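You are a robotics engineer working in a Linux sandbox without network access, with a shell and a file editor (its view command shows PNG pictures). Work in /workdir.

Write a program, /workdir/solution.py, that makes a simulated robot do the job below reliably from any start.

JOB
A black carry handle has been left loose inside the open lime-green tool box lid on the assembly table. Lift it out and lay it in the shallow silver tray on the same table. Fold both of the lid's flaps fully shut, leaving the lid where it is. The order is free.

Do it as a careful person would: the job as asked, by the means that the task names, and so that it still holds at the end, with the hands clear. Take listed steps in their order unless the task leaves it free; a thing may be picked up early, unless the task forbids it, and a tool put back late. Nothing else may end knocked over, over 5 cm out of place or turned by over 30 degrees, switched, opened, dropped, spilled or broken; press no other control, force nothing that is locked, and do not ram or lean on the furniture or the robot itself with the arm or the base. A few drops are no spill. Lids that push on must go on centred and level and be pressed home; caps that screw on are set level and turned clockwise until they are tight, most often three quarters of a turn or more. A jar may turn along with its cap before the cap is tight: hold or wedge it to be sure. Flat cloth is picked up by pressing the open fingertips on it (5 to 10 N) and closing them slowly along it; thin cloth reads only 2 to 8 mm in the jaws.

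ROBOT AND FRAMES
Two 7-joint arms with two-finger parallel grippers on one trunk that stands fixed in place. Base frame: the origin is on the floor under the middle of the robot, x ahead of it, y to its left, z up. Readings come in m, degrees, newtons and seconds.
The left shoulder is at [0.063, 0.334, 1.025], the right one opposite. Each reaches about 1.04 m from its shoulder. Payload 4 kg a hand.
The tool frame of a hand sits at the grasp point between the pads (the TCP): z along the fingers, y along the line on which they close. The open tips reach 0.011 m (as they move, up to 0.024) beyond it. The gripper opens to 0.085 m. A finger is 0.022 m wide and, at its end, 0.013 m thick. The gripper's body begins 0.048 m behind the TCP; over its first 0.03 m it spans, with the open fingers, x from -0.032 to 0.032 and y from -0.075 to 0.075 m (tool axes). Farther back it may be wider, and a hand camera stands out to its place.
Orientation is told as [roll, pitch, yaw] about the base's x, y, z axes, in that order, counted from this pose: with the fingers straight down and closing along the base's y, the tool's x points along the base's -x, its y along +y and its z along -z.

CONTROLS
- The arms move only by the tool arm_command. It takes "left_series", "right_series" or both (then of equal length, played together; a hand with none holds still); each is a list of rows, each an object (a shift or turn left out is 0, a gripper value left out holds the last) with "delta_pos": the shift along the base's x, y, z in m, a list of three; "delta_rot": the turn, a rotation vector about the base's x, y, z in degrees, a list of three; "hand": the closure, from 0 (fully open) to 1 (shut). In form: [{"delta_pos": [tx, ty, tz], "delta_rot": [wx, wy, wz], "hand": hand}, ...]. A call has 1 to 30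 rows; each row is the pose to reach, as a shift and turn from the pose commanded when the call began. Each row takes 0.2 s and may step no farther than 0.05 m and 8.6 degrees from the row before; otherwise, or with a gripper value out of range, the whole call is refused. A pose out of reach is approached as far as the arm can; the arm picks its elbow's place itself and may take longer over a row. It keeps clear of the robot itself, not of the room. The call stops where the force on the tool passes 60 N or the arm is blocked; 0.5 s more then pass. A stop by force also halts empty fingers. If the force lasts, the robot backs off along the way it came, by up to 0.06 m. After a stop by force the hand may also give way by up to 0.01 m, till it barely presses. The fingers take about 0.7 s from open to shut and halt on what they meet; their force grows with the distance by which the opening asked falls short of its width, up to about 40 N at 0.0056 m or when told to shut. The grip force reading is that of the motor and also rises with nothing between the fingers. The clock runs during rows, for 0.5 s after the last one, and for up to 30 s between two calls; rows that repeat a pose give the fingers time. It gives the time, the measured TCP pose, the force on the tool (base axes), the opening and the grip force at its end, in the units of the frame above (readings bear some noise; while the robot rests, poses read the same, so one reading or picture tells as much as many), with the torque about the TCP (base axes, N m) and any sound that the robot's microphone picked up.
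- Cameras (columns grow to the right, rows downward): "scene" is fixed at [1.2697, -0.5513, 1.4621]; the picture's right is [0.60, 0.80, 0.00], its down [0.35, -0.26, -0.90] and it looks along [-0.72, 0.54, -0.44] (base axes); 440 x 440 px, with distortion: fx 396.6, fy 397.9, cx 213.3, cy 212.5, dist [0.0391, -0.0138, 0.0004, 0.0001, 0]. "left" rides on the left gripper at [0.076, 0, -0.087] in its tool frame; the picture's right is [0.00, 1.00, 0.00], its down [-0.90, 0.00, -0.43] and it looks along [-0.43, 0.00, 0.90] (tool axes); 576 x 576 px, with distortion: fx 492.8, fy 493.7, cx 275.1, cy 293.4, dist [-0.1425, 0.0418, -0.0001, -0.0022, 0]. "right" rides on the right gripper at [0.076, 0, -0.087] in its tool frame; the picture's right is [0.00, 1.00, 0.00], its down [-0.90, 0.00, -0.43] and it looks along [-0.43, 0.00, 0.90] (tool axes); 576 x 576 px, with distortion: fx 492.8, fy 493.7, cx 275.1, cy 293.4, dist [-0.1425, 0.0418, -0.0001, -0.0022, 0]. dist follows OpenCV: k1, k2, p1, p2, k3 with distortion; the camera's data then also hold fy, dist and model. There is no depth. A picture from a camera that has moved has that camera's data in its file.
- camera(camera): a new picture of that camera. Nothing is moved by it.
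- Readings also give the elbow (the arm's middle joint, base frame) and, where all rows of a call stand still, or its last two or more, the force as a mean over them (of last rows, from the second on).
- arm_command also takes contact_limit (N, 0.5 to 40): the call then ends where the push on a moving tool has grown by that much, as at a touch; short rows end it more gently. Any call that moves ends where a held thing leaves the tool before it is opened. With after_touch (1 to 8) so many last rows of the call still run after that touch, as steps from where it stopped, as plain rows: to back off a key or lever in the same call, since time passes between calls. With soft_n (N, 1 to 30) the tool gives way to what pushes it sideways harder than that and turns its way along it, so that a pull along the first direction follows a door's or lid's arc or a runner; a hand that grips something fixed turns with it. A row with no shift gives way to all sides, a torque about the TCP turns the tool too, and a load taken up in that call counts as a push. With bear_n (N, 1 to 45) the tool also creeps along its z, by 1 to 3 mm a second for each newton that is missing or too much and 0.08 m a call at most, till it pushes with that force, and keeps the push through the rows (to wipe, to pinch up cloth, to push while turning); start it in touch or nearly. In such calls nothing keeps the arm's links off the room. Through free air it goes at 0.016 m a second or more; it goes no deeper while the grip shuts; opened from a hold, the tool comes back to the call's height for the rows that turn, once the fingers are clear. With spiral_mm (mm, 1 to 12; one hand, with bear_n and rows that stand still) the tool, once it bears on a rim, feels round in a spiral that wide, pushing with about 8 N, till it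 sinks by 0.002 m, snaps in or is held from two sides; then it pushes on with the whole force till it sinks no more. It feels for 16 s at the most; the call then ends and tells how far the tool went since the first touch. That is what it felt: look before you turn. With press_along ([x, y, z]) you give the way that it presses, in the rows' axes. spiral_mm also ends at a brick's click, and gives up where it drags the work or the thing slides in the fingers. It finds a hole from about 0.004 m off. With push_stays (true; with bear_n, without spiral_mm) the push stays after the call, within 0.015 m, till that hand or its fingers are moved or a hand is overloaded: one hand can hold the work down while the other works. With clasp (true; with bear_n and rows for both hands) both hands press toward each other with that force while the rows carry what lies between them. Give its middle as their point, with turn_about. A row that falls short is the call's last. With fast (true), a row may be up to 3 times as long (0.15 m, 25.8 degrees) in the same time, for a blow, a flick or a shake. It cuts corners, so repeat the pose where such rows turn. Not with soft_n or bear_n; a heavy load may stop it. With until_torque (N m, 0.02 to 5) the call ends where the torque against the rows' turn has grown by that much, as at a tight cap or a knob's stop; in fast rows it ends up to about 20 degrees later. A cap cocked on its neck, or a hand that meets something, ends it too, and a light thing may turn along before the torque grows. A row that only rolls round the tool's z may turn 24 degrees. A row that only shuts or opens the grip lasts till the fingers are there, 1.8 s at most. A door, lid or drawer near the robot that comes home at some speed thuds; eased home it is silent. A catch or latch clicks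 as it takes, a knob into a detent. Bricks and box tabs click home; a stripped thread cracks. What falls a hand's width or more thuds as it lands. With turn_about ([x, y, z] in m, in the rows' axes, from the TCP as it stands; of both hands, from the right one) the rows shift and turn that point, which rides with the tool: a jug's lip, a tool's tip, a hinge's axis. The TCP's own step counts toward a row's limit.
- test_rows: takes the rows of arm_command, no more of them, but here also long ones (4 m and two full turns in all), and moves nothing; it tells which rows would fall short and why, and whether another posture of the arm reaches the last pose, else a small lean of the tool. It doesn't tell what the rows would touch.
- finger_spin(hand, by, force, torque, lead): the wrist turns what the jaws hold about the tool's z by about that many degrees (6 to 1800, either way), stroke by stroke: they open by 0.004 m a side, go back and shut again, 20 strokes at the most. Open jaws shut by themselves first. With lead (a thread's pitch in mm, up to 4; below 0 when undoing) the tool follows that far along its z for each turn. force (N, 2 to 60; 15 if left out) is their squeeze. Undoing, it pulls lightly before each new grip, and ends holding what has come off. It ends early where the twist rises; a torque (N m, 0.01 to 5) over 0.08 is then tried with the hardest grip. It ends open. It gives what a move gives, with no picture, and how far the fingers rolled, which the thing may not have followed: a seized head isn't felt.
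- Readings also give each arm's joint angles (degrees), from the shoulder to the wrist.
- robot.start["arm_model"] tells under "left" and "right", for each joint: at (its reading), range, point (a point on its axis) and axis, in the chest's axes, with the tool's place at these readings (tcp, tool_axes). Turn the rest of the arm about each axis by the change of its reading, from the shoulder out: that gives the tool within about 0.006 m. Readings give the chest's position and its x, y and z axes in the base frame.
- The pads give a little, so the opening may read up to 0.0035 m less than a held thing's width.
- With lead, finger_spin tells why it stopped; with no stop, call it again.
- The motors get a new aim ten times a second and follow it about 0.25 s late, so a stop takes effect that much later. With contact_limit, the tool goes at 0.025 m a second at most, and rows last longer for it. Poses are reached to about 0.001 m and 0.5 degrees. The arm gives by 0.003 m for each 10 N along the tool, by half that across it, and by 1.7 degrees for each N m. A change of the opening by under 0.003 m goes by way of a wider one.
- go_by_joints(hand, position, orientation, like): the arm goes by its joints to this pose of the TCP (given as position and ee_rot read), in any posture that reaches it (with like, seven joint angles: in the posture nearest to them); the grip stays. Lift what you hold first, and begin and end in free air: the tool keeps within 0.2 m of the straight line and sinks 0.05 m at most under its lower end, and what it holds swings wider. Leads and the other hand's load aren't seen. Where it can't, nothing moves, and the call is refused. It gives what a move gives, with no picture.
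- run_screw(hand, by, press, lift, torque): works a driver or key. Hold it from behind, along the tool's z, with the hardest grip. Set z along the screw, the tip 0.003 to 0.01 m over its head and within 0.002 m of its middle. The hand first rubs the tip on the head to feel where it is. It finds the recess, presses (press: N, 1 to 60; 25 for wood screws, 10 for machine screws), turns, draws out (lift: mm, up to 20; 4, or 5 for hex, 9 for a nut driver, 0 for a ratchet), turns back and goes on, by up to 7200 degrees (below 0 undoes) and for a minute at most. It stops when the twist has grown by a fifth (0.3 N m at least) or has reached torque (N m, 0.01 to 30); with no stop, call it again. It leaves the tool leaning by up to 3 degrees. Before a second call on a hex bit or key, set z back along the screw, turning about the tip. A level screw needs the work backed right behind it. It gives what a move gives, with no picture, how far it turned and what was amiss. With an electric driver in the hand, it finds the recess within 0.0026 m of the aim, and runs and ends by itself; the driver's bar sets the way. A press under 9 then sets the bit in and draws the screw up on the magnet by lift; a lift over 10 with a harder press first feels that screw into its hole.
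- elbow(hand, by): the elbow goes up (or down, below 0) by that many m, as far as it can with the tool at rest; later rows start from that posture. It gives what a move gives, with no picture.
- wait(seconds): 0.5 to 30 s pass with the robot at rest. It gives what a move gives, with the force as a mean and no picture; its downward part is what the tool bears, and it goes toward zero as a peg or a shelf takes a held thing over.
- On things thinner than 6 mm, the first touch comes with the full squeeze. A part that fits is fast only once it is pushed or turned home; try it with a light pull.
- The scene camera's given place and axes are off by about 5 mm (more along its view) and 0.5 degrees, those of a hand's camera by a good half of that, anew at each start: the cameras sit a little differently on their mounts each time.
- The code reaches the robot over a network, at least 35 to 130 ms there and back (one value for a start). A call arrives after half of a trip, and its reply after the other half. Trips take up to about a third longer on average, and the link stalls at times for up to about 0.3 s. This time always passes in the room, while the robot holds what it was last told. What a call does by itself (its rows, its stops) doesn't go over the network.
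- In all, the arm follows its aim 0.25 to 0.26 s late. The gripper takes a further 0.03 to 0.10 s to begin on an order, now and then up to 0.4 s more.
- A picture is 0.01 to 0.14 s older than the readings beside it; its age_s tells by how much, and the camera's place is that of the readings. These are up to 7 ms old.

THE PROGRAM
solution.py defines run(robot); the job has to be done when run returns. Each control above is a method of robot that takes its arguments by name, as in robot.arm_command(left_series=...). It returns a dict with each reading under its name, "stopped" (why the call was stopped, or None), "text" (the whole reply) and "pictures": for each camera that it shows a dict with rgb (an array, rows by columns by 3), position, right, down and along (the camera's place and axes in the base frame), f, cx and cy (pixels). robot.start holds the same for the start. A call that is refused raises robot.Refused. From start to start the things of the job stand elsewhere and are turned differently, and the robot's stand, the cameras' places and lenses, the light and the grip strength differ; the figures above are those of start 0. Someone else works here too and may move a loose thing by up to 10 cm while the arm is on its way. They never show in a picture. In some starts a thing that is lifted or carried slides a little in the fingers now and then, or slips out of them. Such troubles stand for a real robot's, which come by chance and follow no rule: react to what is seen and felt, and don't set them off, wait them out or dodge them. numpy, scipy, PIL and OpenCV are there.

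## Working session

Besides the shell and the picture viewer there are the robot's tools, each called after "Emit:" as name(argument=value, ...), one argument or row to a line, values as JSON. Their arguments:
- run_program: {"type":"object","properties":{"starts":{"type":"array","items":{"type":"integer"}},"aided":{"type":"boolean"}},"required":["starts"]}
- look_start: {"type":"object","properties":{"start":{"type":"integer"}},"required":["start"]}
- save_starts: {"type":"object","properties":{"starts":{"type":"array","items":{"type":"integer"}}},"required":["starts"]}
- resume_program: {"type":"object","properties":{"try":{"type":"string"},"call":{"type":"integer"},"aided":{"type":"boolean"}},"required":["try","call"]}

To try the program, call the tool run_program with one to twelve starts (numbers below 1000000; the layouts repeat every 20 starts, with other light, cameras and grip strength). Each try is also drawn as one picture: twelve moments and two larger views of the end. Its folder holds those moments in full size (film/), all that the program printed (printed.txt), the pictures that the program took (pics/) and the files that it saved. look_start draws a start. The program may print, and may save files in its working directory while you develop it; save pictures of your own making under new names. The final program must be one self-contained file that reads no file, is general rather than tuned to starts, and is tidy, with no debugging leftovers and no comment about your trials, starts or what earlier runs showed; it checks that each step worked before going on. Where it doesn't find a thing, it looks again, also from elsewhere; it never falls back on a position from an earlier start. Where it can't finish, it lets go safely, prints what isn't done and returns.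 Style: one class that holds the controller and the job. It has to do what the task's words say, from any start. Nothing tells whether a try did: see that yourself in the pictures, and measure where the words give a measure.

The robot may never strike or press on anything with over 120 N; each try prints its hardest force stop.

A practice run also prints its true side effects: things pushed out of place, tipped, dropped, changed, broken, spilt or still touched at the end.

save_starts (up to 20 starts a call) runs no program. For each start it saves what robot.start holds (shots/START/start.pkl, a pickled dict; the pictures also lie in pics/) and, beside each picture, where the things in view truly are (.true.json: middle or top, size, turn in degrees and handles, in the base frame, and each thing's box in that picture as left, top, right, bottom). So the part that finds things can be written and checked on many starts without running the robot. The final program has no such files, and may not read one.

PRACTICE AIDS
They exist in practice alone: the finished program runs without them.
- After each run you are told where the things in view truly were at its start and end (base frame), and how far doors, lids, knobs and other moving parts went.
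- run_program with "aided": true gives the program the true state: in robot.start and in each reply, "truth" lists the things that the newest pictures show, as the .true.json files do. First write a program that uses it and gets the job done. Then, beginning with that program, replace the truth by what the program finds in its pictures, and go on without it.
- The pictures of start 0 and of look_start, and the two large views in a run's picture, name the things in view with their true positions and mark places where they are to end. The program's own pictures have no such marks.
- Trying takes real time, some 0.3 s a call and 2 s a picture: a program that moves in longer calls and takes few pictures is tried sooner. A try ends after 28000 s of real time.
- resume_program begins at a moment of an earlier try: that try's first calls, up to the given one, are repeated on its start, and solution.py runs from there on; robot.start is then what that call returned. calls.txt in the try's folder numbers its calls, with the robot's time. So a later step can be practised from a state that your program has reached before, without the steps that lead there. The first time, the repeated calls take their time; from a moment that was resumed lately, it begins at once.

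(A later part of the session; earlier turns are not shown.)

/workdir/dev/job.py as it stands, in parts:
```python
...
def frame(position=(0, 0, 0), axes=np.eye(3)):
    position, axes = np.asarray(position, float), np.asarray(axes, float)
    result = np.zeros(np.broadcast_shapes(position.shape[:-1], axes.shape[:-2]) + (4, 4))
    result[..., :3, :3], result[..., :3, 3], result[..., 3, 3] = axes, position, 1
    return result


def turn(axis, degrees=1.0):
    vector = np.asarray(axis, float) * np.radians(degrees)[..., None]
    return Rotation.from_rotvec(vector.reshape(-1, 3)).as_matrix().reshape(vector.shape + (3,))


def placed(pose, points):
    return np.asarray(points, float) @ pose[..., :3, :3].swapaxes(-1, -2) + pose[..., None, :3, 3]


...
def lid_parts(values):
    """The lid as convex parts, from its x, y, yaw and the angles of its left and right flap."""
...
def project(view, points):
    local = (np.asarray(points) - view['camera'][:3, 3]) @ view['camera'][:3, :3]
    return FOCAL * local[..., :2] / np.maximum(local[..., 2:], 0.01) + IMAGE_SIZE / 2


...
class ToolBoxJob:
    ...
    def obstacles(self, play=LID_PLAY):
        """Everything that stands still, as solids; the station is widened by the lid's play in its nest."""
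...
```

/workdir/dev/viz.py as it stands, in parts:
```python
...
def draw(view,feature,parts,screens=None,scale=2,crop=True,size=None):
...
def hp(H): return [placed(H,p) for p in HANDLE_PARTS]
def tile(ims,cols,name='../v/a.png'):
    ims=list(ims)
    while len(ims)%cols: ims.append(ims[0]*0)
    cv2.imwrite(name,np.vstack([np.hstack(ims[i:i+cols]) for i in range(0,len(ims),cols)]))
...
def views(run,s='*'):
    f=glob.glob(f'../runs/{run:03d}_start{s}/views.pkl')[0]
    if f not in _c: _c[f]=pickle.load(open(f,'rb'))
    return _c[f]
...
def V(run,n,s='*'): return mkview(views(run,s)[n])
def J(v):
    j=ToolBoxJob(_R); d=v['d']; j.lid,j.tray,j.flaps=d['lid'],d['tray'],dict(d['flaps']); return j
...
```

```bash
cd /workdir && sed -n 900,960p dev/job.py; for s in 2 4 5 6 3; do echo == $s; grep -v "spot_handle\|set_opening" runs/016_start$s/log.txt | cut -c1-230; done
```

```text
        return float(np.clip(self.state[f'{hand}_grip_width'], 0, FULL_OPEN))

    def holding(self, hand):
        if self.opening(hand) < 0.008:
            self.held[hand] = None
        return self.held[hand] is not None

    def set_opening(self, hand, width):
        if abs(width - self.opening(hand)) > 0.001:
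            self.call('arm_command', **{f'{hand}_series': [{'hand': float(np.clip(1 - width / FULL_OPEN, 0, 1))}]})
        return self.opening(hand)

    def take_turn(self, hand):
        """Parks the other hand, so that this one has the room to itself."""
        for other, parking in PARKING.items():
            if other != hand and np.linalg.norm(self.tool(other)[:3, 3] - parking[:3]) > 0.02:
                self.travel(other, tool_at(parking))

    def follow(self, hand, poses, guard=None, openings=None):
        """Runs through the poses, ending at a touch of guard newtons; tells whether it got to the last one."""
        for start in range(0, len(poses), 30):
            now, rows = self.tool(hand), []
            for index, pose in enumerate(poses[start:start + 30], start):
                rows.append({'delta_pos': (pose[:3, 3] - now[:3, 3]).tolist(),
                             'delta_rot': Rotation.from_matrix(pose[:3, :3] @ now[:3, :3].T).as_rotvec(degrees=True).tolist()})
                if openings is not None:
                    rows[-1]['hand'] = float(1 - openings[index] / FULL_OPEN)
            reply = self.call('arm_command', **{f'{hand}_series': rows}, **({'contact_limit': guard} if guard else {}))
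            if reply['stopped'] or np.linalg.norm(self.tool(hand)[:3, 3] - pose[:3, 3]) > 0.008:
                return False
        return True

    def slide(self, hand, goal, guard=None, step=0.008):
        """Goes straight to a pose."""
        return self.follow(hand, tool_at(line_through([coordinates(self.tool(hand)), coordinates(goal)], step)[0][1:]), guard)

    def travel(self, hand, goal):
        """Goes round the obstacles to a pose, slowly and by feel where it is narrow; tells whether it arrived."""
        route = self.plan_route(hand, goal)
        if route is None:
            return False
        poses, loaded = tool_at(route), self.held[hand] is not None
        gaps = self.clearance(poses, self.opening(hand), 0.04, self.held[hand])
        narrow = np.convolve(gaps < 0.012, np.ones(5), 'full')[2:-2] > 0
        for is_narrow, stretch in itertools.groupby(range(1, len(poses)), key=lambda index: narrow[index]):
            stretch = list(stretch)
            stride = 1 if is_narrow else 2 if gaps[stretch].min() < 0.02 else 3
            if not self.follow(hand, poses[stretch[::-stride][::-1]], 7 if is_narrow else None):
                return False
        return self.holding(hand) == loaded


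def run(robot):
    ToolBoxJob(robot).run()
== 2
   #1 t=0.9 left stop=None ['right hand out of reach, approached as far as the arm can: row 1 (row 1: joint 6 at its end (1 is at the shoulder); short by 0.011 m and 0.0 degrees)'] T[0.361, 0.102, 1.218, 180, 0, 0] F=[-0.7, -0.1, 
#11 v3 find_lid -> None [ 0.7108 -0.2285] 0.01 (89.896,88.449) TRUE [ 0.712 -0.23 ] 91.0 88.0 [2s]
#16 v5 find_tray -> None P[-0.292, 0.628, 0.854, 0.0, 0.0, 16.0] TRUE [-0.2937, 0.6296, 0.858] yaw -165.0 tilt 0 [4s]
#21 v7 find_handle -> P[-0.0619, 0.0737, 0.97, -0.0, -0.0, 180.0] q=0.76 TRUE [-0.0608, 0.0735, 0.97] yaw -90.0 tilt 0 [4s]
#21 v7 plan_transfer -> {hand=right grasp=T[-0.062, 0.069, 0.997, 0, 0, 20] opening=0.041 width=0.029 place=T[-0.16, 0.305, 0.898, 0, 0, 20] to_tray=False cost=17.676}  [2s]
#24 v8 confirm_handle -> P[-0.061, 0.0742, 0.9701, 0.0, -0.0, 179.2] q=0.37 TRUE [-0.0608, 0.0735, 0.97] yaw -90.0 tilt 0 [0s]
#27 v9 confirm_handle -> P[-0.0616, 0.0743, 0.9699, 0.0, 0.0, 179.4] q=0.35 TRUE [-0.0608, 0.0735, 0.97] yaw -90.0 tilt 0 [0s]
#28 v9 pick -> True  [3s]
   #35 t=80.4 right stop=the force on the tool  [] T[-0.159, 0.305, 0.899, 0, 0, 20] F=[0.3, 0.3, -0.4]
#37 v9 deliver -> [0.552, 0.068, 0.87]  [4s]
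#42 v11 find_handle -> P[-0.1576, 0.3116, 0.8711, -0.3, -0.0, 0.2] q=0.77 TRUE [-0.1588, 0.3115, 0.871] yaw -90.0 tilt 0 [6s]
#42 v11 plan_transfer -> {hand=left grasp=T[-0.158, 0.313, 0.898, 0, 0, -4] opening=0.051 width=0.027 place=T[-0.292, 0.629, 0.902, 16, -1, -4] to_tray=True cost=0.147}  [4s]
#45 v12 confirm_handle -> P[-0.158, 0.3116, 0.8715, -0.3, 0.0, 0.1] q=0.60 TRUE [-0.1588, 0.3115, 0.871] yaw -90.0 tilt 0 [0s]
#48 v13 confirm_handle -> P[-0.1596, 0.3119, 0.8721, -0.3, -0.1, -0.1] q=0.45 TRUE [-0.1588, 0.3115, 0.871] yaw -90.0 tilt 0 [0s]
#49 v13 pick -> True  [2s]
   #65 t=165.3 left stop=the force on the tool  [] T[-0.229, 0.289, 0.958, 0, -26, -17] F=[-0.1, -0.9, 0.4]
end t=182.1 calls=70 undone=['the handle is not in the tray', 'the left flap is not shut', 'the right flap is not shut'] cpu=53
== 4
#11 v3 find_lid -> None [ 0.7535 -0.229 ] -0.06 (90.784,88.270) TRUE [ 0.752 -0.23 ] 91.0 88.0 [2s]
#16 v5 find_tray -> None P[-0.1591, 0.6373, 0.854, 0.0, 0.0, 22.1] TRUE [-0.1612, 0.6388, 0.858] yaw -158.0 tilt 0 [3s]
#21 v7 find_handle -> P[-0.0618, 0.074, 0.9701, 0.0, -0.0, -0.0] q=0.70 TRUE [-0.0636, 0.0739, 0.97] yaw -90.0 tilt 0 [4s]
#21 v7 plan_transfer -> {hand=right grasp=T[-0.062, 0.069, 0.997, 0, 0, 20] opening=0.041 width=0.029 place=T[-0.16, 0.305, 0.898, 0, 0, 20] to_tray=False cost=17.798}  [2s]
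#24 v8 confirm_handle -> P[-0.064, 0.0737, 0.9701, 0.0, -0.1, -0.1] q=0.58 TRUE [-0.0636, 0.0739, 0.97] yaw -90.0 tilt 0 [0s]
#27 v9 confirm_handle -> None q=0.30 TRUE [-0.0636, 0.0739, 0.97] yaw -90.0 tilt 0 [0s]
#28 v9 pick -> False  [2s]
#33 v11 find_handle -> P[-0.0643, 0.0746, 0.9759, 1.4, 2.6, 0.2] q=0.36 TRUE [-0.0636, 0.0739, 0.97] yaw -90.0 tilt 0 [5s]
#33 v11 plan_transfer -> {hand=right grasp=T[-0.065, 0.069, 0.999, -1, -5, 20] opening=0.038 width=0.029 place=T[-0.161, 0.307, 0.895, 0, -8, 14] to_tray=False cost=17.723}  [2s]
#36 v12 confirm_handle -> P[-0.0646, 0.0714, 0.9757, 1.3, 2.6, 1.1] q=0.45 TRUE [-0.0636, 0.0739, 0.97] yaw -90.0 tilt 0 [0s]
#39 v13 confirm_handle -> P[-0.0646, 0.0719, 0.9755, 1.3, 2.7, 0.6] q=0.36 TRUE [-0.0636, 0.0739, 0.97] yaw -90.0 tilt 0 [0s]
#40 v13 pick -> True  [2s]
#40 v13 travel(right,T[-0.161, 0.307, 0.925, 0, -8, 14]) -> False  [4s]
   #42 t=90.1 right stop=the force on the tool  [] T[-0.065, 0.065, 1.002, 0, -5, 20] F=[-0.5, -0.2, 2.7]
#44 v13 deliver -> [0.687, -0.168, 0.969]  [4s]
#49 v15 find_handle -> P[-0.0628, 0.0748, 0.9701, -0.2, -0.0, -0.6] q=0.76 TRUE [-0.0636, 0.0749, 0.97] yaw -91.0 tilt 0 [4s]
#49 v15 plan_transfer -> {hand=right grasp=T[-0.063, 0.071, 0.996, -1, 0, 24] opening=0.038 width=0.029 place=T[-0.16, 0.308, 0.898, 0, 0, 19] to_tray=False cost=19.411}  [2s]
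#52 v16 confirm_handle -> None q=0.09 TRUE [-0.0405, 0.054, 0.97] yaw -91.0 tilt 0 [0s]
#52 v16 pick -> False  [2s]
#73 v26 find_handle -> P[-0.0473, 0.0558, 1.0388, -176.7, 24.6, -179.1] q=0.47 TRUE [-0.0405, 0.054, 0.97] yaw -91.0 tilt 0 [20s]
#73 v26 plan_transfer -> {hand=left grasp=T[-0.053, 0.054, 1.038, -1, -43, -4] opening=0.036 width=0.027 place=T[-0.163, 0.634, 0.889, 22, -10, 3] to_tray=True cost=10.370}  [10s]
#78 v27 confirm_handle -> None q=0.27 TRUE [-0.0405, 0.054, 0.97] yaw -91.0 tilt 0 [0s]
#78 v27 pick -> False  [3s]
#84 v29 find_handle -> P[-0.0401, 0.0532, 0.9799, 4.6, 3.8, 179.1] q=0.41 TRUE [-0.0405, 0.054, 0.97] yaw -91.0 tilt 0 [7s]
#84 v29 plan_transfer -> {hand=left grasp=T[-0.084, 0.055, 1.01, -1, -34, -5] opening=0.036 width=0.027 place=T[-0.2, 0.628, 0.91, 26, -33, -1] to_tray=True cost=14.718}  [2s]
#89 v30 confirm_handle -> P[-0.0431, 0.0535, 0.9796, 4.6, 3.8, 179.6] q=0.43 TRUE [-0.0405, 0.054, 0.97] yaw -91.0 tilt 0 [0s]
#92 v31 confirm_handle -> P[-0.0397, 0.0527, 0.9795, 4.6, 3.9, 179.0] q=0.50 TRUE [-0.0405, 0.054, 0.97] yaw -91.0 tilt 0 [0s]
#93 v31 pick -> True  [4s]
#94 v31 travel(left,T[-0.189, 0.669, 1.13, 0, -26, 17]) -> False  [4s]
#94 v31 look_at(left,[0.595, 0.408, 0.854],0.380) -> None  [4s]
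#94 v31 travel(left,T[-0.18, 0.713, 1.126, 0, -26, -17]) -> False  [4s]
#94 v31 look_at(left,[0.604, 0.516, 0.85],0.380) -> None  [4s]
#94 v31 travel(left,T[-0.33, 0.782, 1.126, 0, -26, 17]) -> False  [4s]
#94 v31 look_at(left,[0.454, 0.521, 0.85],0.380) -> None  [4s]
#94 v31 travel(left,T[-0.01, 0.708, 1.126, 0, -26, -17]) -> False  [4s]
#94 v31 look_at(left,[0.774, 0.511, 0.85],0.380) -> None  [4s]
#94 v31 travel(left,T[-0.263, 0.885, 1.156, -2, -31, -12]) -> False  [4s]
#94 v31 look_at(left,[0.555, 0.721, 0.85],0.380) -> None  [4s]
#94 v31 travel(left,T[-0.23, 0.288, 1.126, 0, -26, -17]) -> False  [3s]
#94 v31 look_at(left,[0.554, 0.091, 0.85],0.380) -> None  [3s]
   #95 t=246.5 left stop=the force on the tool  [] T[-0.087, 0.056, 1.011, -1, -33, -4] F=[0.0, 0.6, 0.0]
end t=264.2 calls=101 undone=['the handle is not in the tray', 'the left flap is not shut', 'the right flap is not shut'] cpu=110
== 5
#11 v3 find_lid -> None [ 0.7517 -0.2787] 0.04 (90.272,88.315) TRUE [ 0.752 -0.28 ] 91.0 88.0 [2s]
#16 v5 find_tray -> None P[-0.0788, 0.7301, 0.854, 0.0, 0.0, 21.0] TRUE [-0.0791, 0.7308, 0.858] yaw -159.0 tilt 0 [4s]
#21 v7 find_handle -> P[-0.0623, 0.0739, 0.9701, -0.0, -0.0, -0.1] q=0.75 TRUE [-0.0617, 0.0738, 0.97] yaw -90.0 tilt 0 [4s]
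#21 v7 plan_transfer -> {hand=right grasp=T[-0.062, 0.069, 0.997, 0, 0, 20] opening=0.041 width=0.029 place=T[-0.16, 0.305, 0.898, 0, 0, 20] to_tray=False cost=17.659}  [2s]
#24 v8 confirm_handle -> P[-0.0617, 0.0734, 0.9701, -0.0, -0.0, -0.4] q=0.48 TRUE [-0.0617, 0.0738, 0.97] yaw -90.0 tilt 0 [0s]
#27 v9 confirm_handle -> P[-0.0627, 0.0741, 0.97, -0.0, -0.0, -0.7] q=0.36 TRUE [-0.0617, 0.0738, 0.97] yaw -90.0 tilt 0 [0s]
#28 v9 pick -> True  [2s]
#28 v9 travel(right,T[-0.16, 0.305, 0.928, 0, 0, 20]) -> False  [3s]
   #30 t=64.2 right stop=the force on the tool  [] T[-0.06, 0.07, 0.996, 0, 0, 20] F=[-0.5, -0.8, 0.3]
#32 v9 deliver -> [0.688, -0.217, 0.969]  [4s]
#37 v11 find_handle -> P[-0.0617, 0.0753, 0.9701, -0.2, -0.0, -0.2] q=0.76 TRUE [-0.0617, 0.0748, 0.97] yaw -90.0 tilt 0 [5s]
#37 v11 plan_transfer -> {hand=right grasp=T[-0.034, 0.069, 0.997, 0, -8, 20] opening=0.038 width=0.029 place=T[-0.132, 0.304, 0.898, 0, -8, 20] to_tray=False cost=19.584}  [2s]
#40 v12 confirm_handle -> P[-0.0621, 0.0752, 0.9701, -0.2, -0.0, -0.7] q=0.50 TRUE [-0.0617, 0.0748, 0.97] yaw -90.0 tilt 0 [0s]
#43 v13 confirm_handle -> P[-0.0612, 0.0765, 0.9701, -0.2, -0.1, -1.6] q=0.39 TRUE [-0.0617, 0.0748, 0.97] yaw -90.0 tilt 0 [0s]
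#44 v13 pick -> True  [2s]
   #53 t=117.5 right stop=the force on the tool  [] T[-0.133, 0.303, 0.903, 0, -8, 20] F=[-0.5, -0.5, 0.1]
#55 v13 deliver -> [0.587, 0.022, 0.87]  [4s]
#60 v15 find_handle -> P[-0.1585, 0.3163, 0.871, -0.2, -0.0, -0.8] q=0.79 TRUE [-0.1585, 0.3169, 0.871] yaw -91.0 tilt 0 [6s]
#60 v15 plan_transfer -> {hand=left grasp=T[-0.158, 0.316, 0.899, -1, 0, 0] opening=0.050 width=0.026 place=T[-0.079, 0.73, 0.902, 21, 0, 0] to_tray=True cost=0.125}  [4s]
#63 v16 confirm_handle -> P[-0.1595, 0.3166, 0.8712, -0.2, -0.1, -0.9] q=0.63 TRUE [-0.1585, 0.3169, 0.871] yaw -91.0 tilt 0 [0s]
#66 v17 confirm_handle -> P[-0.1581, 0.3169, 0.8716, -0.2, -0.1, -0.9] q=0.50 TRUE [-0.1585, 0.3169, 0.871] yaw -91.0 tilt 0 [0s]
#67 v17 pick -> True  [2s]
#69 v17 travel(left,T[-0.107, 0.696, 1.131, 0, -25, -17]) -> False  [4s]
#69 v17 look_at(left,[0.672, 0.451, 0.854],0.380) -> None  [4s]
#69 v17 travel(left,T[-0.178, 0.711, 1.127, 0, -25, -17]) -> False  [3s]
#69 v17 look_at(left,[0.601, 0.466, 0.85],0.380) -> None  [3s]
#69 v17 travel(left,T[-0.328, 0.78, 1.126, 0, -26, 17]) -> False  [3s]
#69 v17 look_at(left,[0.451, 0.471, 0.85],0.380) -> None  [3s]
#69 v17 travel(left,T[-0.008, 0.706, 1.127, 0, -25, -17]) -> False  [3s]
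#69 v17 look_at(left,[0.771, 0.461, 0.85],0.380) -> None  [3s]
#69 v17 travel(left,T[-0.229, 0.888, 1.122, 0, -26, -11]) -> False  [4s]
#69 v17 look_at(left,[0.551, 0.671, 0.85],0.380) -> None  [4s]
   #72 t=188.1 left stop=the force on the tool  [] T[-0.227, 0.287, 0.956, 0, -25, -17] F=[-0.6, -1.3, 0.8]
end t=206.1 calls=77 undone=['the handle is not in the tray', 'the left flap is not shut', 'the right flap is not shut'] cpu=69
== 6
   #1 t=1.0 left stop=None ['left hand out of reach, approached as far as the arm can: row 1 (row 1: joint 6 at its end (1 is at the shoulder); short by 0.012 m and 0.0 degrees)'] T[0.375, 0.03, 1.252, 180, 0, 0] F=[0.6, 0.6, 0.2]
#11 v3 find_lid -> None [ 0.7515 -0.2789] 0.01 (90.290,87.871) TRUE [ 0.752 -0.28 ] 91.0 88.0 [2s]
#16 v5 find_tray -> None P[-0.1072, 0.7764, 0.854, 0.0, 0.0, 79.0] TRUE [-0.1104, 0.7769, 0.858] yaw -101.0 tilt 0 [4s]
#21 v7 find_handle -> P[-0.0612, 0.0742, 0.97, -0.0, 0.0, 180.0] q=0.74 TRUE [-0.0615, 0.0739, 0.97] yaw -90.0 tilt 0 [4s]
#21 v7 plan_transfer -> {hand=right grasp=T[-0.061, 0.069, 0.997, 0, 0, 20] opening=0.041 width=0.029 place=T[-0.16, 0.305, 0.898, 0, 0, 20] to_tray=False cost=17.593}  [2s]
#24 v8 confirm_handle -> P[-0.0614, 0.0738, 0.9701, -0.0, 0.1, 179.6] q=0.53 TRUE [-0.0615, 0.0739, 0.97] yaw -90.0 tilt 0 [0s]
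#27 v9 confirm_handle -> P[-0.0626, 0.0741, 0.9701, 0.0, 0.1, 179.5] q=0.33 TRUE [-0.0615, 0.0739, 0.97] yaw -90.0 tilt 0 [0s]
#28 v9 pick -> True  [3s]
#28 v9 travel(right,T[-0.16, 0.305, 0.928, 0, 0, 20]) -> False  [3s]
   #30 t=61.4 right stop=the force on the tool  [] T[-0.062, 0.069, 1.001, -1, -1, 20] F=[0.6, 0.1, 2.6]
#32 v9 deliver -> [0.69, -0.217, 0.969]  [4s]
#37 v11 find_handle -> P[-0.0614, 0.0797, 0.97, -0.1, -0.0, -0.7] q=0.78 TRUE [-0.0615, 0.0789, 0.97] yaw -91.0 tilt 0 [5s]
#37 v11 plan_transfer -> {hand=right grasp=T[-0.061, 0.073, 0.995, -1, 0, 24] opening=0.038 width=0.029 place=T[-0.16, 0.306, 0.897, 0, 0, 19] to_tray=False cost=21.447}  [2s]
#40 v12 confirm_handle -> P[-0.0613, 0.0791, 0.97, -0.1, -0.1, -1.0] q=0.54 TRUE [-0.0615, 0.0789, 0.97] yaw -91.0 tilt 0 [0s]
#43 v13 confirm_handle -> P[-0.0624, 0.079, 0.9702, -0.0, -0.2, -1.1] q=0.46 TRUE [-0.0615, 0.0789, 0.97] yaw -91.0 tilt 0 [0s]
#44 v13 pick -> True  [2s]
#44 v13 travel(right,T[-0.16, 0.306, 0.927, 0, 0, 19]) -> False  [3s]
   #46 t=94.7 right stop=the force on the tool  [] T[-0.062, 0.073, 0.996, -1, -1, 24] F=[0.0, -0.5, -0.7]
#48 v13 deliver -> [0.689, -0.214, 0.969]  [4s]
#54 v15 find_handle -> P[-0.0617, 0.0802, 0.97, -0.2, -0.0, -0.8] q=0.78 TRUE [-0.0615, 0.0799, 0.97] yaw -91.0 tilt 0 [5s]
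#54 v15 plan_transfer -> {hand=right grasp=T[-0.034, 0.071, 0.999, -1, -8, 24] opening=0.038 width=0.029 place=T[-0.132, 0.304, 0.902, 0, -8, 19] to_tray=False cost=21.774}  [2s]
#57 v16 confirm_handle -> P[-0.0616, 0.0798, 0.97, -0.2, -0.0, -1.1] q=0.62 TRUE [-0.0615, 0.0799, 0.97] yaw -91.0 tilt 0 [0s]
#60 v17 confirm_handle -> P[-0.0615, 0.0798, 0.9701, -0.2, -0.1, -1.1] q=0.56 TRUE [-0.0615, 0.0799, 0.97] yaw -91.0 tilt 0 [0s]
#61 v17 pick -> True  [2s]
   #65 t=138.6 right stop=the force on the tool  [] T[-0.131, 0.305, 0.904, 0, -8, 19] F=[-0.6, 0.3, 1.8]
#67 v17 deliver -> [0.587, 0.02, 0.87]  [4s]
#72 v19 find_handle -> P[-0.157, 0.315, 0.8711, -0.2, -0.0, -1.6] q=0.75 TRUE [-0.1585, 0.3159, 0.871] yaw -91.0 tilt 0 [6s]
#72 v19 plan_transfer -> {hand=left grasp=T[-0.157, 0.315, 0.899, -2, 0, 0] opening=0.050 width=0.026 place=T[-0.107, 0.776, 0.902, -101, 0, 0] to_tray=True cost=0.125}  [4s]
#75 v20 confirm_handle -> P[-0.1578, 0.3154, 0.8715, -0.2, 0.0, -1.5] q=0.55 TRUE [-0.1585, 0.3159, 0.871] yaw -91.0 tilt 0 [0s]
#78 v21 confirm_handle -> P[-0.1594, 0.316, 0.8719, -0.2, -0.1, -2.1] q=0.36 TRUE [-0.1585, 0.3159, 0.871] yaw -91.0 tilt 0 [0s]
#79 v21 pick -> True  [2s]
#81 v21 travel(left,T[-0.142, 0.744, 1.133, 0, -25, -17]) -> False  [3s]
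#81 v21 look_at(left,[0.644, 0.498, 0.854],0.380) -> None  [3s]
#81 v21 travel(left,T[-0.185, 0.712, 1.129, 0, -25, -17]) -> False  [4s]
#81 v21 look_at(left,[0.601, 0.466, 0.85],0.380) -> None  [4s]
#81 v21 travel(left,T[-0.335, 0.78, 1.128, 0, -25, 17]) -> False  [3s]
#81 v21 look_at(left,[0.451, 0.471, 0.85],0.380) -> None  [3s]
#81 v21 travel(left,T[-0.015, 0.77, 1.128, 0, -25, 17]) -> False  [4s]
#81 v21 look_at(left,[0.771, 0.461, 0.85],0.380) -> None  [4s]
#81 v21 travel(left,T[-0.235, 0.917, 1.169, 0, -25, -17]) -> False  [3s]
#81 v21 look_at(left,[0.551, 0.671, 0.85],0.380) -> None  [4s]
   #84 t=206.7 left stop=the force on the tool  [] T[-0.236, 0.287, 0.956, 0, -25, -17] F=[-1.1, 0.0, 1.6]
end t=222.0 calls=89 undone=['the handle is not in the tray', 'the left flap is not shut', 'the right flap is not shut'] cpu=83
== 3
   #1 t=1.0 left stop=None ['left hand out of reach, approached as far as the arm can: row 2 (row 2: joint 6 at its end (1 is at the shoulder); short by 0.018 m and 1.0 degrees)'] T[0.457, 0.041, 1.228, 180, 0, 0] F=[0.3, 0.3, 0.9
#11 v3 find_lid -> None [ 0.7501 -0.3298] 0.15 (90.616,87.746) TRUE [ 0.752 -0.33 ] 91.0 88.0 [2s]
#16 v5 find_tray -> None P[0.0471, 0.858, 0.854, 0.0, 0.0, 142.8] TRUE [0.0482, 0.8567, 0.858] yaw 142.0 tilt 0 [4s]
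#21 v7 find_handle -> P[-0.061, 0.0733, 0.9743, -4.9, 2.0, -0.1] q=0.36 TRUE [-0.0599, 0.0749, 0.97] yaw -90.0 tilt 0 [5s]
#21 v7 plan_transfer -> {hand=right grasp=T[-0.06, 0.07, 0.998, -1, 2, 24] opening=0.041 width=0.029 place=T[-0.16, 0.321, 0.896, 0, 0, 24] to_tray=False cost=19.893}  [2s]
#24 v8 confirm_handle -> P[-0.0594, 0.072, 0.9741, -4.9, 1.9, 0.6] q=0.43 TRUE [-0.0599, 0.0749, 0.97] yaw -90.0 tilt 0 [0s]
#27 v9 confirm_handle -> P[-0.0598, 0.0726, 0.974, -4.8, 1.9, 0.4] q=0.32 TRUE [-0.0599, 0.0749, 0.97] yaw -90.0 tilt 0 [0s]
#28 v9 pick -> True  [2s]
   #29 t=64.7 right stop=the force on the tool  [] T[-0.094, 0.064, 1.035, 0, 1, 24] F=[3.1, -0.9, -0.4]
#29 v9 travel(right,T[-0.16, 0.321, 0.926, 0, 0, 24]) -> False  [3s]
   #31 t=70.1 right stop=the force on the tool  [] T[-0.061, 0.069, 0.998, -1, 3, 24] F=[0.4, 0.6, 1.4]
#33 v9 deliver -> [0.69, -0.269, 0.969]  [5s]
#38 v11 find_handle -> P[-0.063, 0.0755, 0.9701, -0.2, -0.0, -0.7] q=0.76 TRUE [-0.0619, 0.076, 0.97] yaw -91.0 tilt 0 [5s]
#38 v11 plan_transfer -> {hand=right grasp=T[-0.035, 0.069, 0.997, -1, -8, 20] opening=0.038 width=0.029 place=T[-0.132, 0.304, 0.898, 0, -8, 20] to_tray=False cost=19.608}  [2s]
#41 v12 confirm_handle -> P[-0.0619, 0.0758, 0.9702, -0.2, -0.0, -0.8] q=0.58 TRUE [-0.0619, 0.076, 0.97] yaw -91.0 tilt 0 [0s]
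#44 v13 confirm_handle -> P[-0.0617, 0.0755, 0.9704, -0.2, -0.1, -0.8] q=0.44 TRUE [-0.0619, 0.076, 0.97] yaw -91.0 tilt 0 [0s]
#45 v13 pick -> True  [2s]
   #47 t=103.2 right stop=the held thing left th [] T[-0.04, 0.055, 1.033, -1, -9, 20] F=[-0.7, -0.4, -0.7]
#47 v13 travel(right,T[-0.132, 0.304, 0.928, 0, -8, 20]) -> False  [4s]
#47 v13 deliver -> [0.683, -0.267, 0.969]  [4s]
#52 v15 find_handle -> P[-0.067, 0.0814, 0.9701, 0.4, 0.0, 175.3] q=0.78 TRUE [-0.0669, 0.081, 0.97] yaw -95.0 tilt 0 [4s]
#52 v15 plan_transfer -> {hand=right grasp=T[-0.068, 0.073, 0.998, -4, -2, 24] opening=0.038 width=0.029 place=T[-0.16, 0.304, 0.901, 0, 0, 19] to_tray=False cost=21.347}  [2s]
#55 v16 confirm_handle -> P[-0.0669, 0.0815, 0.9701, 0.4, 0.1, 175.2] q=0.58 TRUE [-0.0669, 0.081, 0.97] yaw -95.0 tilt 0 [0s]
#58 v17 confirm_handle -> P[-0.0677, 0.0815, 0.9704, 0.4, 0.2, 175.2] q=0.48 TRUE [-0.0669, 0.081, 0.97] yaw -95.0 tilt 0 [0s]
#59 v17 pick -> True  [2s]
#59 v17 travel(right,T[-0.16, 0.304, 0.931, 0, 0, 19]) -> False  [3s]
   #61 t=132.2 right stop=the force on the tool  [] T[-0.07, 0.073, 1.0, -4, -2, 24] F=[-0.4, -0.7, 0.9]
#63 v17 deliver -> [0.683, -0.262, 0.969]  [4s]
#68 v19 find_handle -> P[-0.0675, 0.0822, 0.9701, 0.4, 0.0, 175.0] q=0.76 TRUE [-0.0669, 0.082, 0.97] yaw -95.0 tilt 0 [6s]
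#68 v19 plan_transfer -> {hand=right grasp=T[-0.038, 0.073, 0.995, -5, -2, 24] opening=0.038 width=0.029 place=T[-0.13, 0.306, 0.897, 0, 0, 19] to_tray=False cost=22.919}  [2s]
#71 v20 confirm_handle -> P[-0.0667, 0.0819, 0.9701, 0.4, 0.1, 175.0] q=0.54 TRUE [-0.0669, 0.082, 0.97] yaw -95.0 tilt 0 [0s]
#74 v21 confirm_handle -> P[-0.0666, 0.0825, 0.9702, 0.4, 0.2, 174.3] q=0.31 TRUE [-0.0669, 0.082, 0.97] yaw -95.0 tilt 0 [0s]
#75 v21 pick -> True  [2s]
#75 v21 travel(right,T[-0.13, 0.306, 0.927, 0, 0, 19]) -> False  [3s]
   #77 t=167.2 right stop=the force on the tool  [] T[-0.038, 0.072, 0.997, -5, -2, 24] F=[0.3, 0.9, -0.2]
#79 v21 deliver -> [0.683, -0.262, 0.969]  [3s]
#85 v23 find_handle -> P[-0.0677, 0.081, 0.9701, 0.4, 0.0, 174.7] q=0.74 TRUE [-0.0669, 0.081, 0.97] yaw -95.0 tilt 0 [5s]
#85 v23 plan_transfer -> {hand=right grasp=T[-0.096, 0.075, 0.999, -5, 6, 25] opening=0.038 width=0.029 place=T[-0.188, 0.304, 0.902, 0, 8, 19] to_tray=False cost=23.238}  [2s]
#88 v24 confirm_handle -> P[-0.0665, 0.0809, 0.9702, 0.4, 0.1, 174.6] q=0.58 TRUE [-0.0669, 0.081, 0.97] yaw -95.0 tilt 0 [0s]
#91 v25 confirm_handle -> P[-0.0667, 0.0808, 0.9706, 0.4, 0.1, 174.7] q=0.38 TRUE [-0.0669, 0.081, 0.97] yaw -95.0 tilt 0 [0s]
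#92 v25 pick -> True  [2s]
#92 v25 travel(right,T[-0.188, 0.304, 0.932, 0, 8, 19]) -> False  [3s]
   #94 t=202.6 right stop=the force on the tool  [] T[-0.094, 0.075, 1.002, -5, 6, 24] F=[0.3, -1.2, 1.1]
#96 v25 deliver -> [0.687, -0.263, 0.969]  [3s]
#101 v27 find_handle -> P[-0.067, 0.0839, 0.9701, -0.2, -0.0, -3.9] q=0.77 TRUE [-0.0669, 0.084, 0.97] yaw -94.0 tilt 0 [6s]
#101 v27 plan_transfer -> {hand=right grasp=T[-0.068, 0.077, 0.995, -4, -2, 24] opening=0.038 width=0.029 place=T[-0.16, 0.306, 0.897, 0, 0, 19] to_tray=False cost=25.987}  [2s]
#104 v28 confirm_handle -> P[-0.0666, 0.0844, 0.9701, -0.1, -0.1, -4.0] q=0.58 TRUE [-0.0669, 0.084, 0.97] yaw -94.0 tilt 0 [0s]
#107 v29 confirm_handle -> P[-0.0676, 0.0841, 0.9704, -0.1, -0.2, -4.0] q=0.47 TRUE [-0.0669, 0.084, 0.97] yaw -94.0 tilt 0 [0s]
#108 v29 pick -> True  [2s]
   #109 t=239.9 right stop=the held thing left th [] T[-0.069, 0.078, 1.113, -4, -2, 24] F=[-1.0, 0.5, 0.3]
#109 v29 travel(right,T[-0.16, 0.306, 0.927, 0, 0, 19]) -> False  [3s]
#109 v29 deliver -> [0.683, -0.246, 0.969]  [3s]
#114 v31 find_handle -> P[-0.0694, 0.0957, 0.9761, -1.9, 2.9, 3.6] q=0.70 TRUE [-0.0688, 0.096, 0.97] yaw -86.0 tilt 0 [5s]
#114 v31 plan_transfer -> {hand=right grasp=T[-0.07, 0.081, 1.008, 1, -3, 44] opening=0.036 width=0.027 place=T[-0.133, 0.318, 0.908, 0, -8, 31] to_tray=False cost=37.605}  [2s]
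#117 v32 confirm_handle -> None q=0.54 TRUE [-0.0688, 0.096, 0.97] yaw -86.0 tilt 0 [0s]
#117 v32 pick -> False  [2s]
#122 v34 find_handle -> P[-0.0698, 0.0956, 0.9771, 2.3, -3.2, -176.5] q=0.36 TRUE [-0.0688, 0.096, 0.97] yaw -86.0 tilt 0 [5s]
#122 v34 plan_transfer -> {hand=right grasp=T[-0.07, 0.081, 1.009, 0, -3, 44] opening=0.036 width=0.027 place=T[-0.133, 0.32, 0.909, 0, -8, 26] to_tray=False cost=36.016}  [2s]
#125 v35 confirm_handle -> None q=0.49 TRUE [-0.0688, 0.096, 0.97] yaw -86.0 tilt 0 [0s]
#125 v35 pick -> False  [2s]
#130 v37 find_handle -> P[-0.0684, 0.0964, 0.9701, 0.0, -0.0, 3.6] q=0.75 TRUE [-0.0688, 0.096, 0.97] yaw -86.0 tilt 0 [5s]
#130 v37 plan_transfer -> None  [2s]
end t=296.0 calls=132 undone=['the handle is not in the tray', 'the left flap is not shut', 'the right flap is not shut'] cpu=108
```

```bash
cd /workdir && grep "spot_handle" runs/016_start4/log.txt | cut -c1-220; cd dev; cat > t9.py <<'E'
from viz import *
ims=[]
for n in (9,10,16,17,27,28):
    v=V(16,n,4); j=J(v); t=v['truth']['carry handle']; 
    H=frame(t['centre'],turn(Z,t['yaw']+90))
    print(n,v['d']['hand'],np.round(np.linalg.inv(j.lid)@v['camera'],3)[:3,3], np.round(v['camera'][:3,2],2))
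    ims.append(draw(v,'dark',hp(H),j.obstacles(0),2,True,500))
tile(ims,3)
E
python3 t9.py
```

```text
#19 v6 spot_handle(view5) -> (P[-0.0623, 0.0726, 0.9674, -6.4, 0.4, 0.1])  [2s]
#31 v10 spot_handle(view9) -> (P[-0.0779, 0.0744, 0.9934, -179.5, -16.9, 0.0])  [2s]
#47 v14 spot_handle(view13) -> (P[-0.0629, 0.0739, 0.9689, -5.7, -0.4, -0.7])  [2s]
#55 v17 spot_handle(view16) -> (P[-0.0592, 0.056, 1.0176, 0.8, 41.4, -179.6])  [2s]
#59 v19 spot_handle(view18) -> (P[-0.0603, 0.0556, 1.0171, 2.0, 41.6, -179.0])  [2s]
#63 v21 spot_handle(view20) -> (P[-0.058, 0.055, 1.0167, 0.6, 40.9, -179.9])  [2s]
#67 v23 spot_handle(view22) -> (P[-0.0491, 0.0227, 1.0461, 17.5, 25.1, 9.0])  [2s]
#71 v25 spot_handle(view24) -> (P[-0.0518, 0.0534, 1.0181, 7.8, 12.3, -179.0],P[-0.0326, 0.0557, 1.0239, -1.1, 10.2, -1.2])  [2s]
#82 v28 spot_handle(view27) -> (P[-0.0337, 0.0531, 0.985, 3.6, 0.5, 179.2],P[-0.1982, 0.0357, 1.0485, 23.6, 2.9, 83.9])  [2s]
9 right [-0.061  0.072  1.291] [ 0.    0.01 -1.  ]
10 right [-0.188  0.075  1.24 ] [ 0.41 -0.   -0.91]
16 right [-0.063  0.073  1.289] [ 0.  0. -1.]
17 right [-0.167  0.055  1.264] [ 0.4  -0.   -0.92]
27 right [-0.045  0.055  1.319] [-0.  0. -1.]
28 right [-0.118  0.053  1.243] [ 0.31  0.   -0.95]
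```

View /workdir/v/a.png

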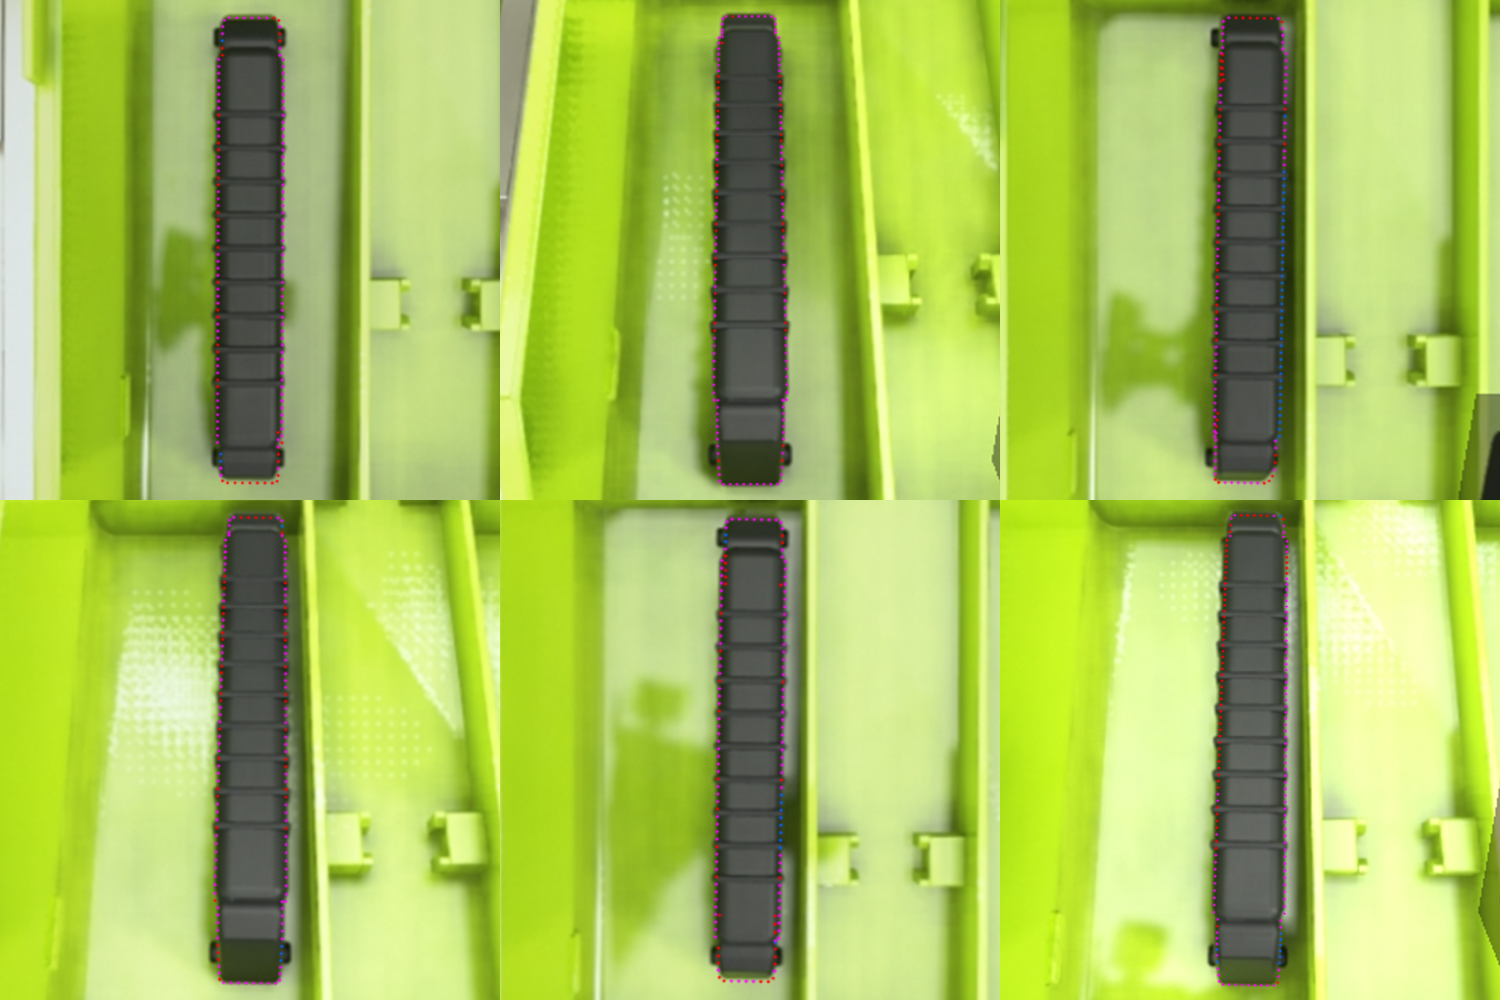

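```bash
cd /workdir/dev; cat > t9.py <<'E'
from viz import *
ims=[]
print(len(views(16,2)))
for n in (4,13,14,15,16,17):
    v=V(16,n,2); j=J(v)
    im=np.uint8(v['rgb'][...,::-1]*(0.5+0.5*v['free'][...,None]))
    im=np.ascontiguousarray(im)
    for p in project(v,placed(j.tray if j.tray is not None else np.eye(4),[(x*.112,y*.057,.008) for x in(-1,1) for y in (-1,1)])): cv2.circle(im,tuple(map(int,p)),3,(0,0,255),-1)
    ims.append(cv2.resize(im,(480,480)))
tile(ims,3)
E
python3 t9.py
```

```text
19
```

View /workdir/v/a.png

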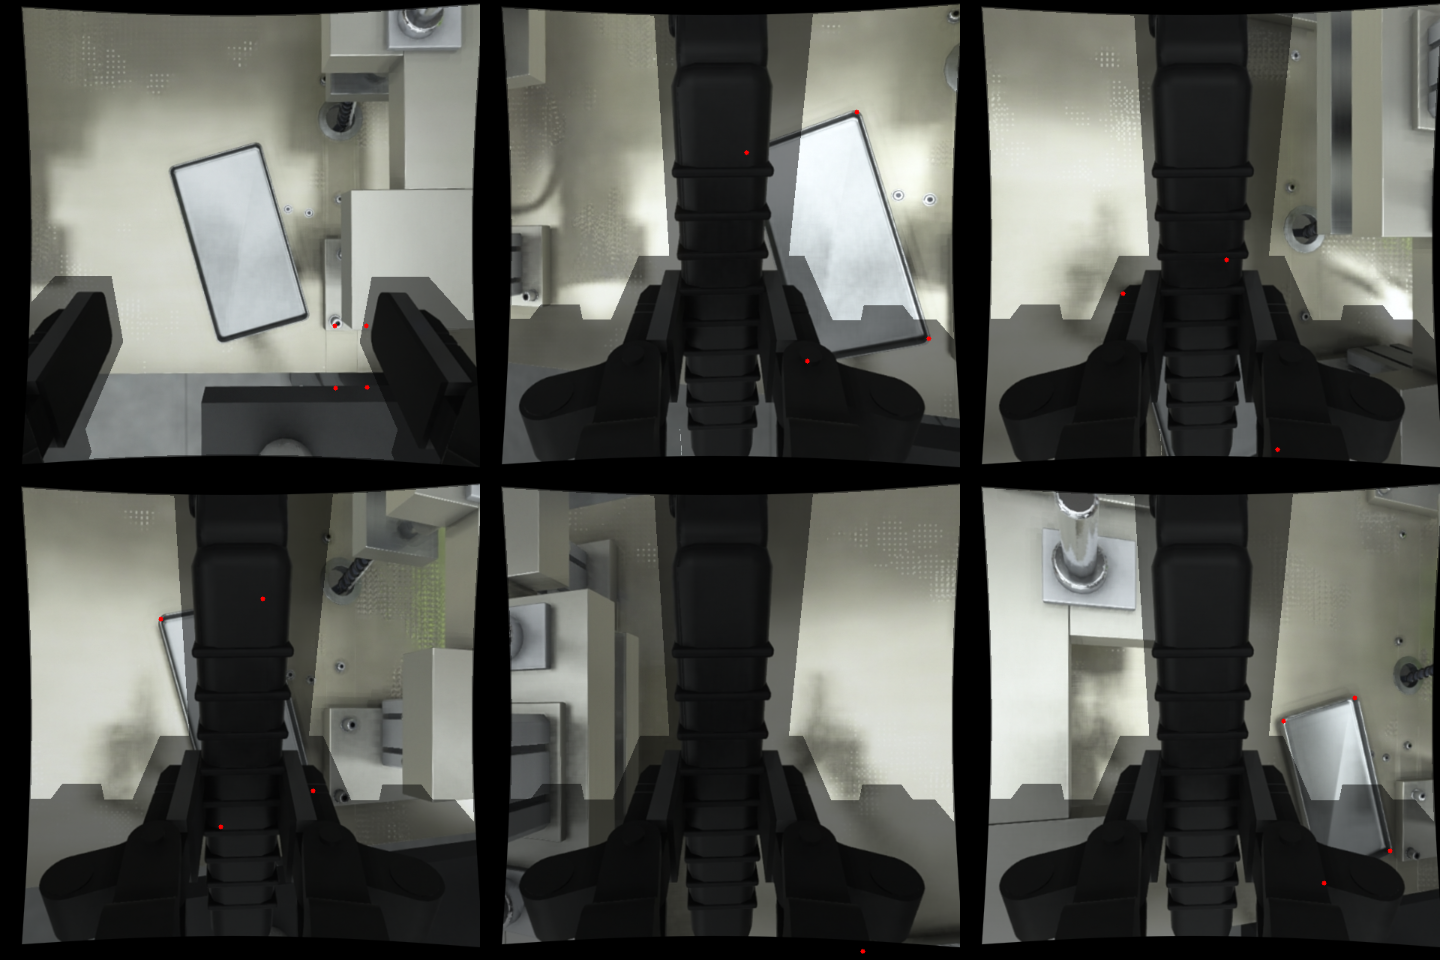

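```bash
cd /workdir; tail -14 runs/015_start1/log.txt | cut -c1-230; cd dev; cat > t9.py <<'E'
from viz import *
vs=views(15,1); print(len(vs))
ims=[]
for n in (1,2,len(vs)-2,len(vs)-1):
    v=V(15,n,1); t=v['truth']; l,r=t['left flap of lid number one'],t['right flap of lid number one']
    c=(np.array(l['pivot'])+r['pivot'])/2
    print(c,l['now'],r['now'])
    ims.append(draw(v,'lime',lid_parts((c[0],c[1],0,l['now'],r['now'])),None,2,False,760))
tile(ims,2)
E
python3 t9.py
```

```text
#73 v20 spot_handle(view19) -> (P[-0.2126, 0.737, 0.8721, -1.4, 8.5, 24.1],T[-0.271, 0.712, 0.905, 24, -5, 0])  [2s]
   fit (view19,view20) P[-0.2173, 0.7358, 0.875, 0.0, 0.0, 24.3] -> (P[-0.2173, 0.7353, 0.875, -0.0, 0.0, 24.3],0.846)
#75 v21 find_handle -> P[-0.2173, 0.7353, 0.875, -0.0, 0.0, 24.3]  TRUE [-0.2176, 0.7352, 0.875] yaw -66.0 tilt 0 [4s]
#77 v22 find_tray -> None P[-0.2194, 0.7389, 0.854, 0.0, 0.0, 24.0] TRUE [-0.2206, 0.7402, 0.858] yaw 24.0 tilt 0 [2s]
#83 v24 find_lid -> None [ 0.6943 -0.2808] -0.05 (91.621,87.043) TRUE [ 0.694 -0.28 ] 91.0 88.0 [1s]
#91 v24 set_opening(right,0) -> 0.000  [0s]
   #94 t=240.7 right stop=stopped in row 20 (right hand): the force on the tool changed by as much as was asked; the commanded pose now lies on the row's line, as far along as the tool got [] T[-0.034, 0.053, 1.015, 0, -10, 0] F=[
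#95 v24 flap_is_shut(1) -> True  [2s]
#100 v26 find_lid -> None [ 0.6943 -0.2793] 0.08 (-2.137,92.026) TRUE [ 0.6935 -0.282 ] -0.0 90.0 [1s]
   #105 t=265.3 right stop=stopped in row 10 (right hand): the force on the tool changed by as much as was asked; the commanded pose now lies on the row's line, as far along as the tool got ['heard: thud'] T[-0.005, -0.033, 1.017,
#108 v26 set_opening(right,0) -> 0.000  [0s]
   #110 t=277.8 right stop=stopped in row 19 (right hand): the force on the tool changed by as much as was asked; the commanded pose now lies on the row's line, as far along as the tool got [] T[-0.034, -0.053, 1.015, 0, -10, 0] F
#111 v26 flap_is_shut(-1) -> True  [1s]
end t=283.6 calls=113 undone=[] cpu=70
26
[ 0.694 -0.28   0.986] 91.0 88.0
[ 0.694 -0.28   0.986] 91.0 88.0
[ 0.6935 -0.282   0.986 ] -0.0 90.0
[ 0.6935 -0.282   0.986 ] -0.0 90.0
```

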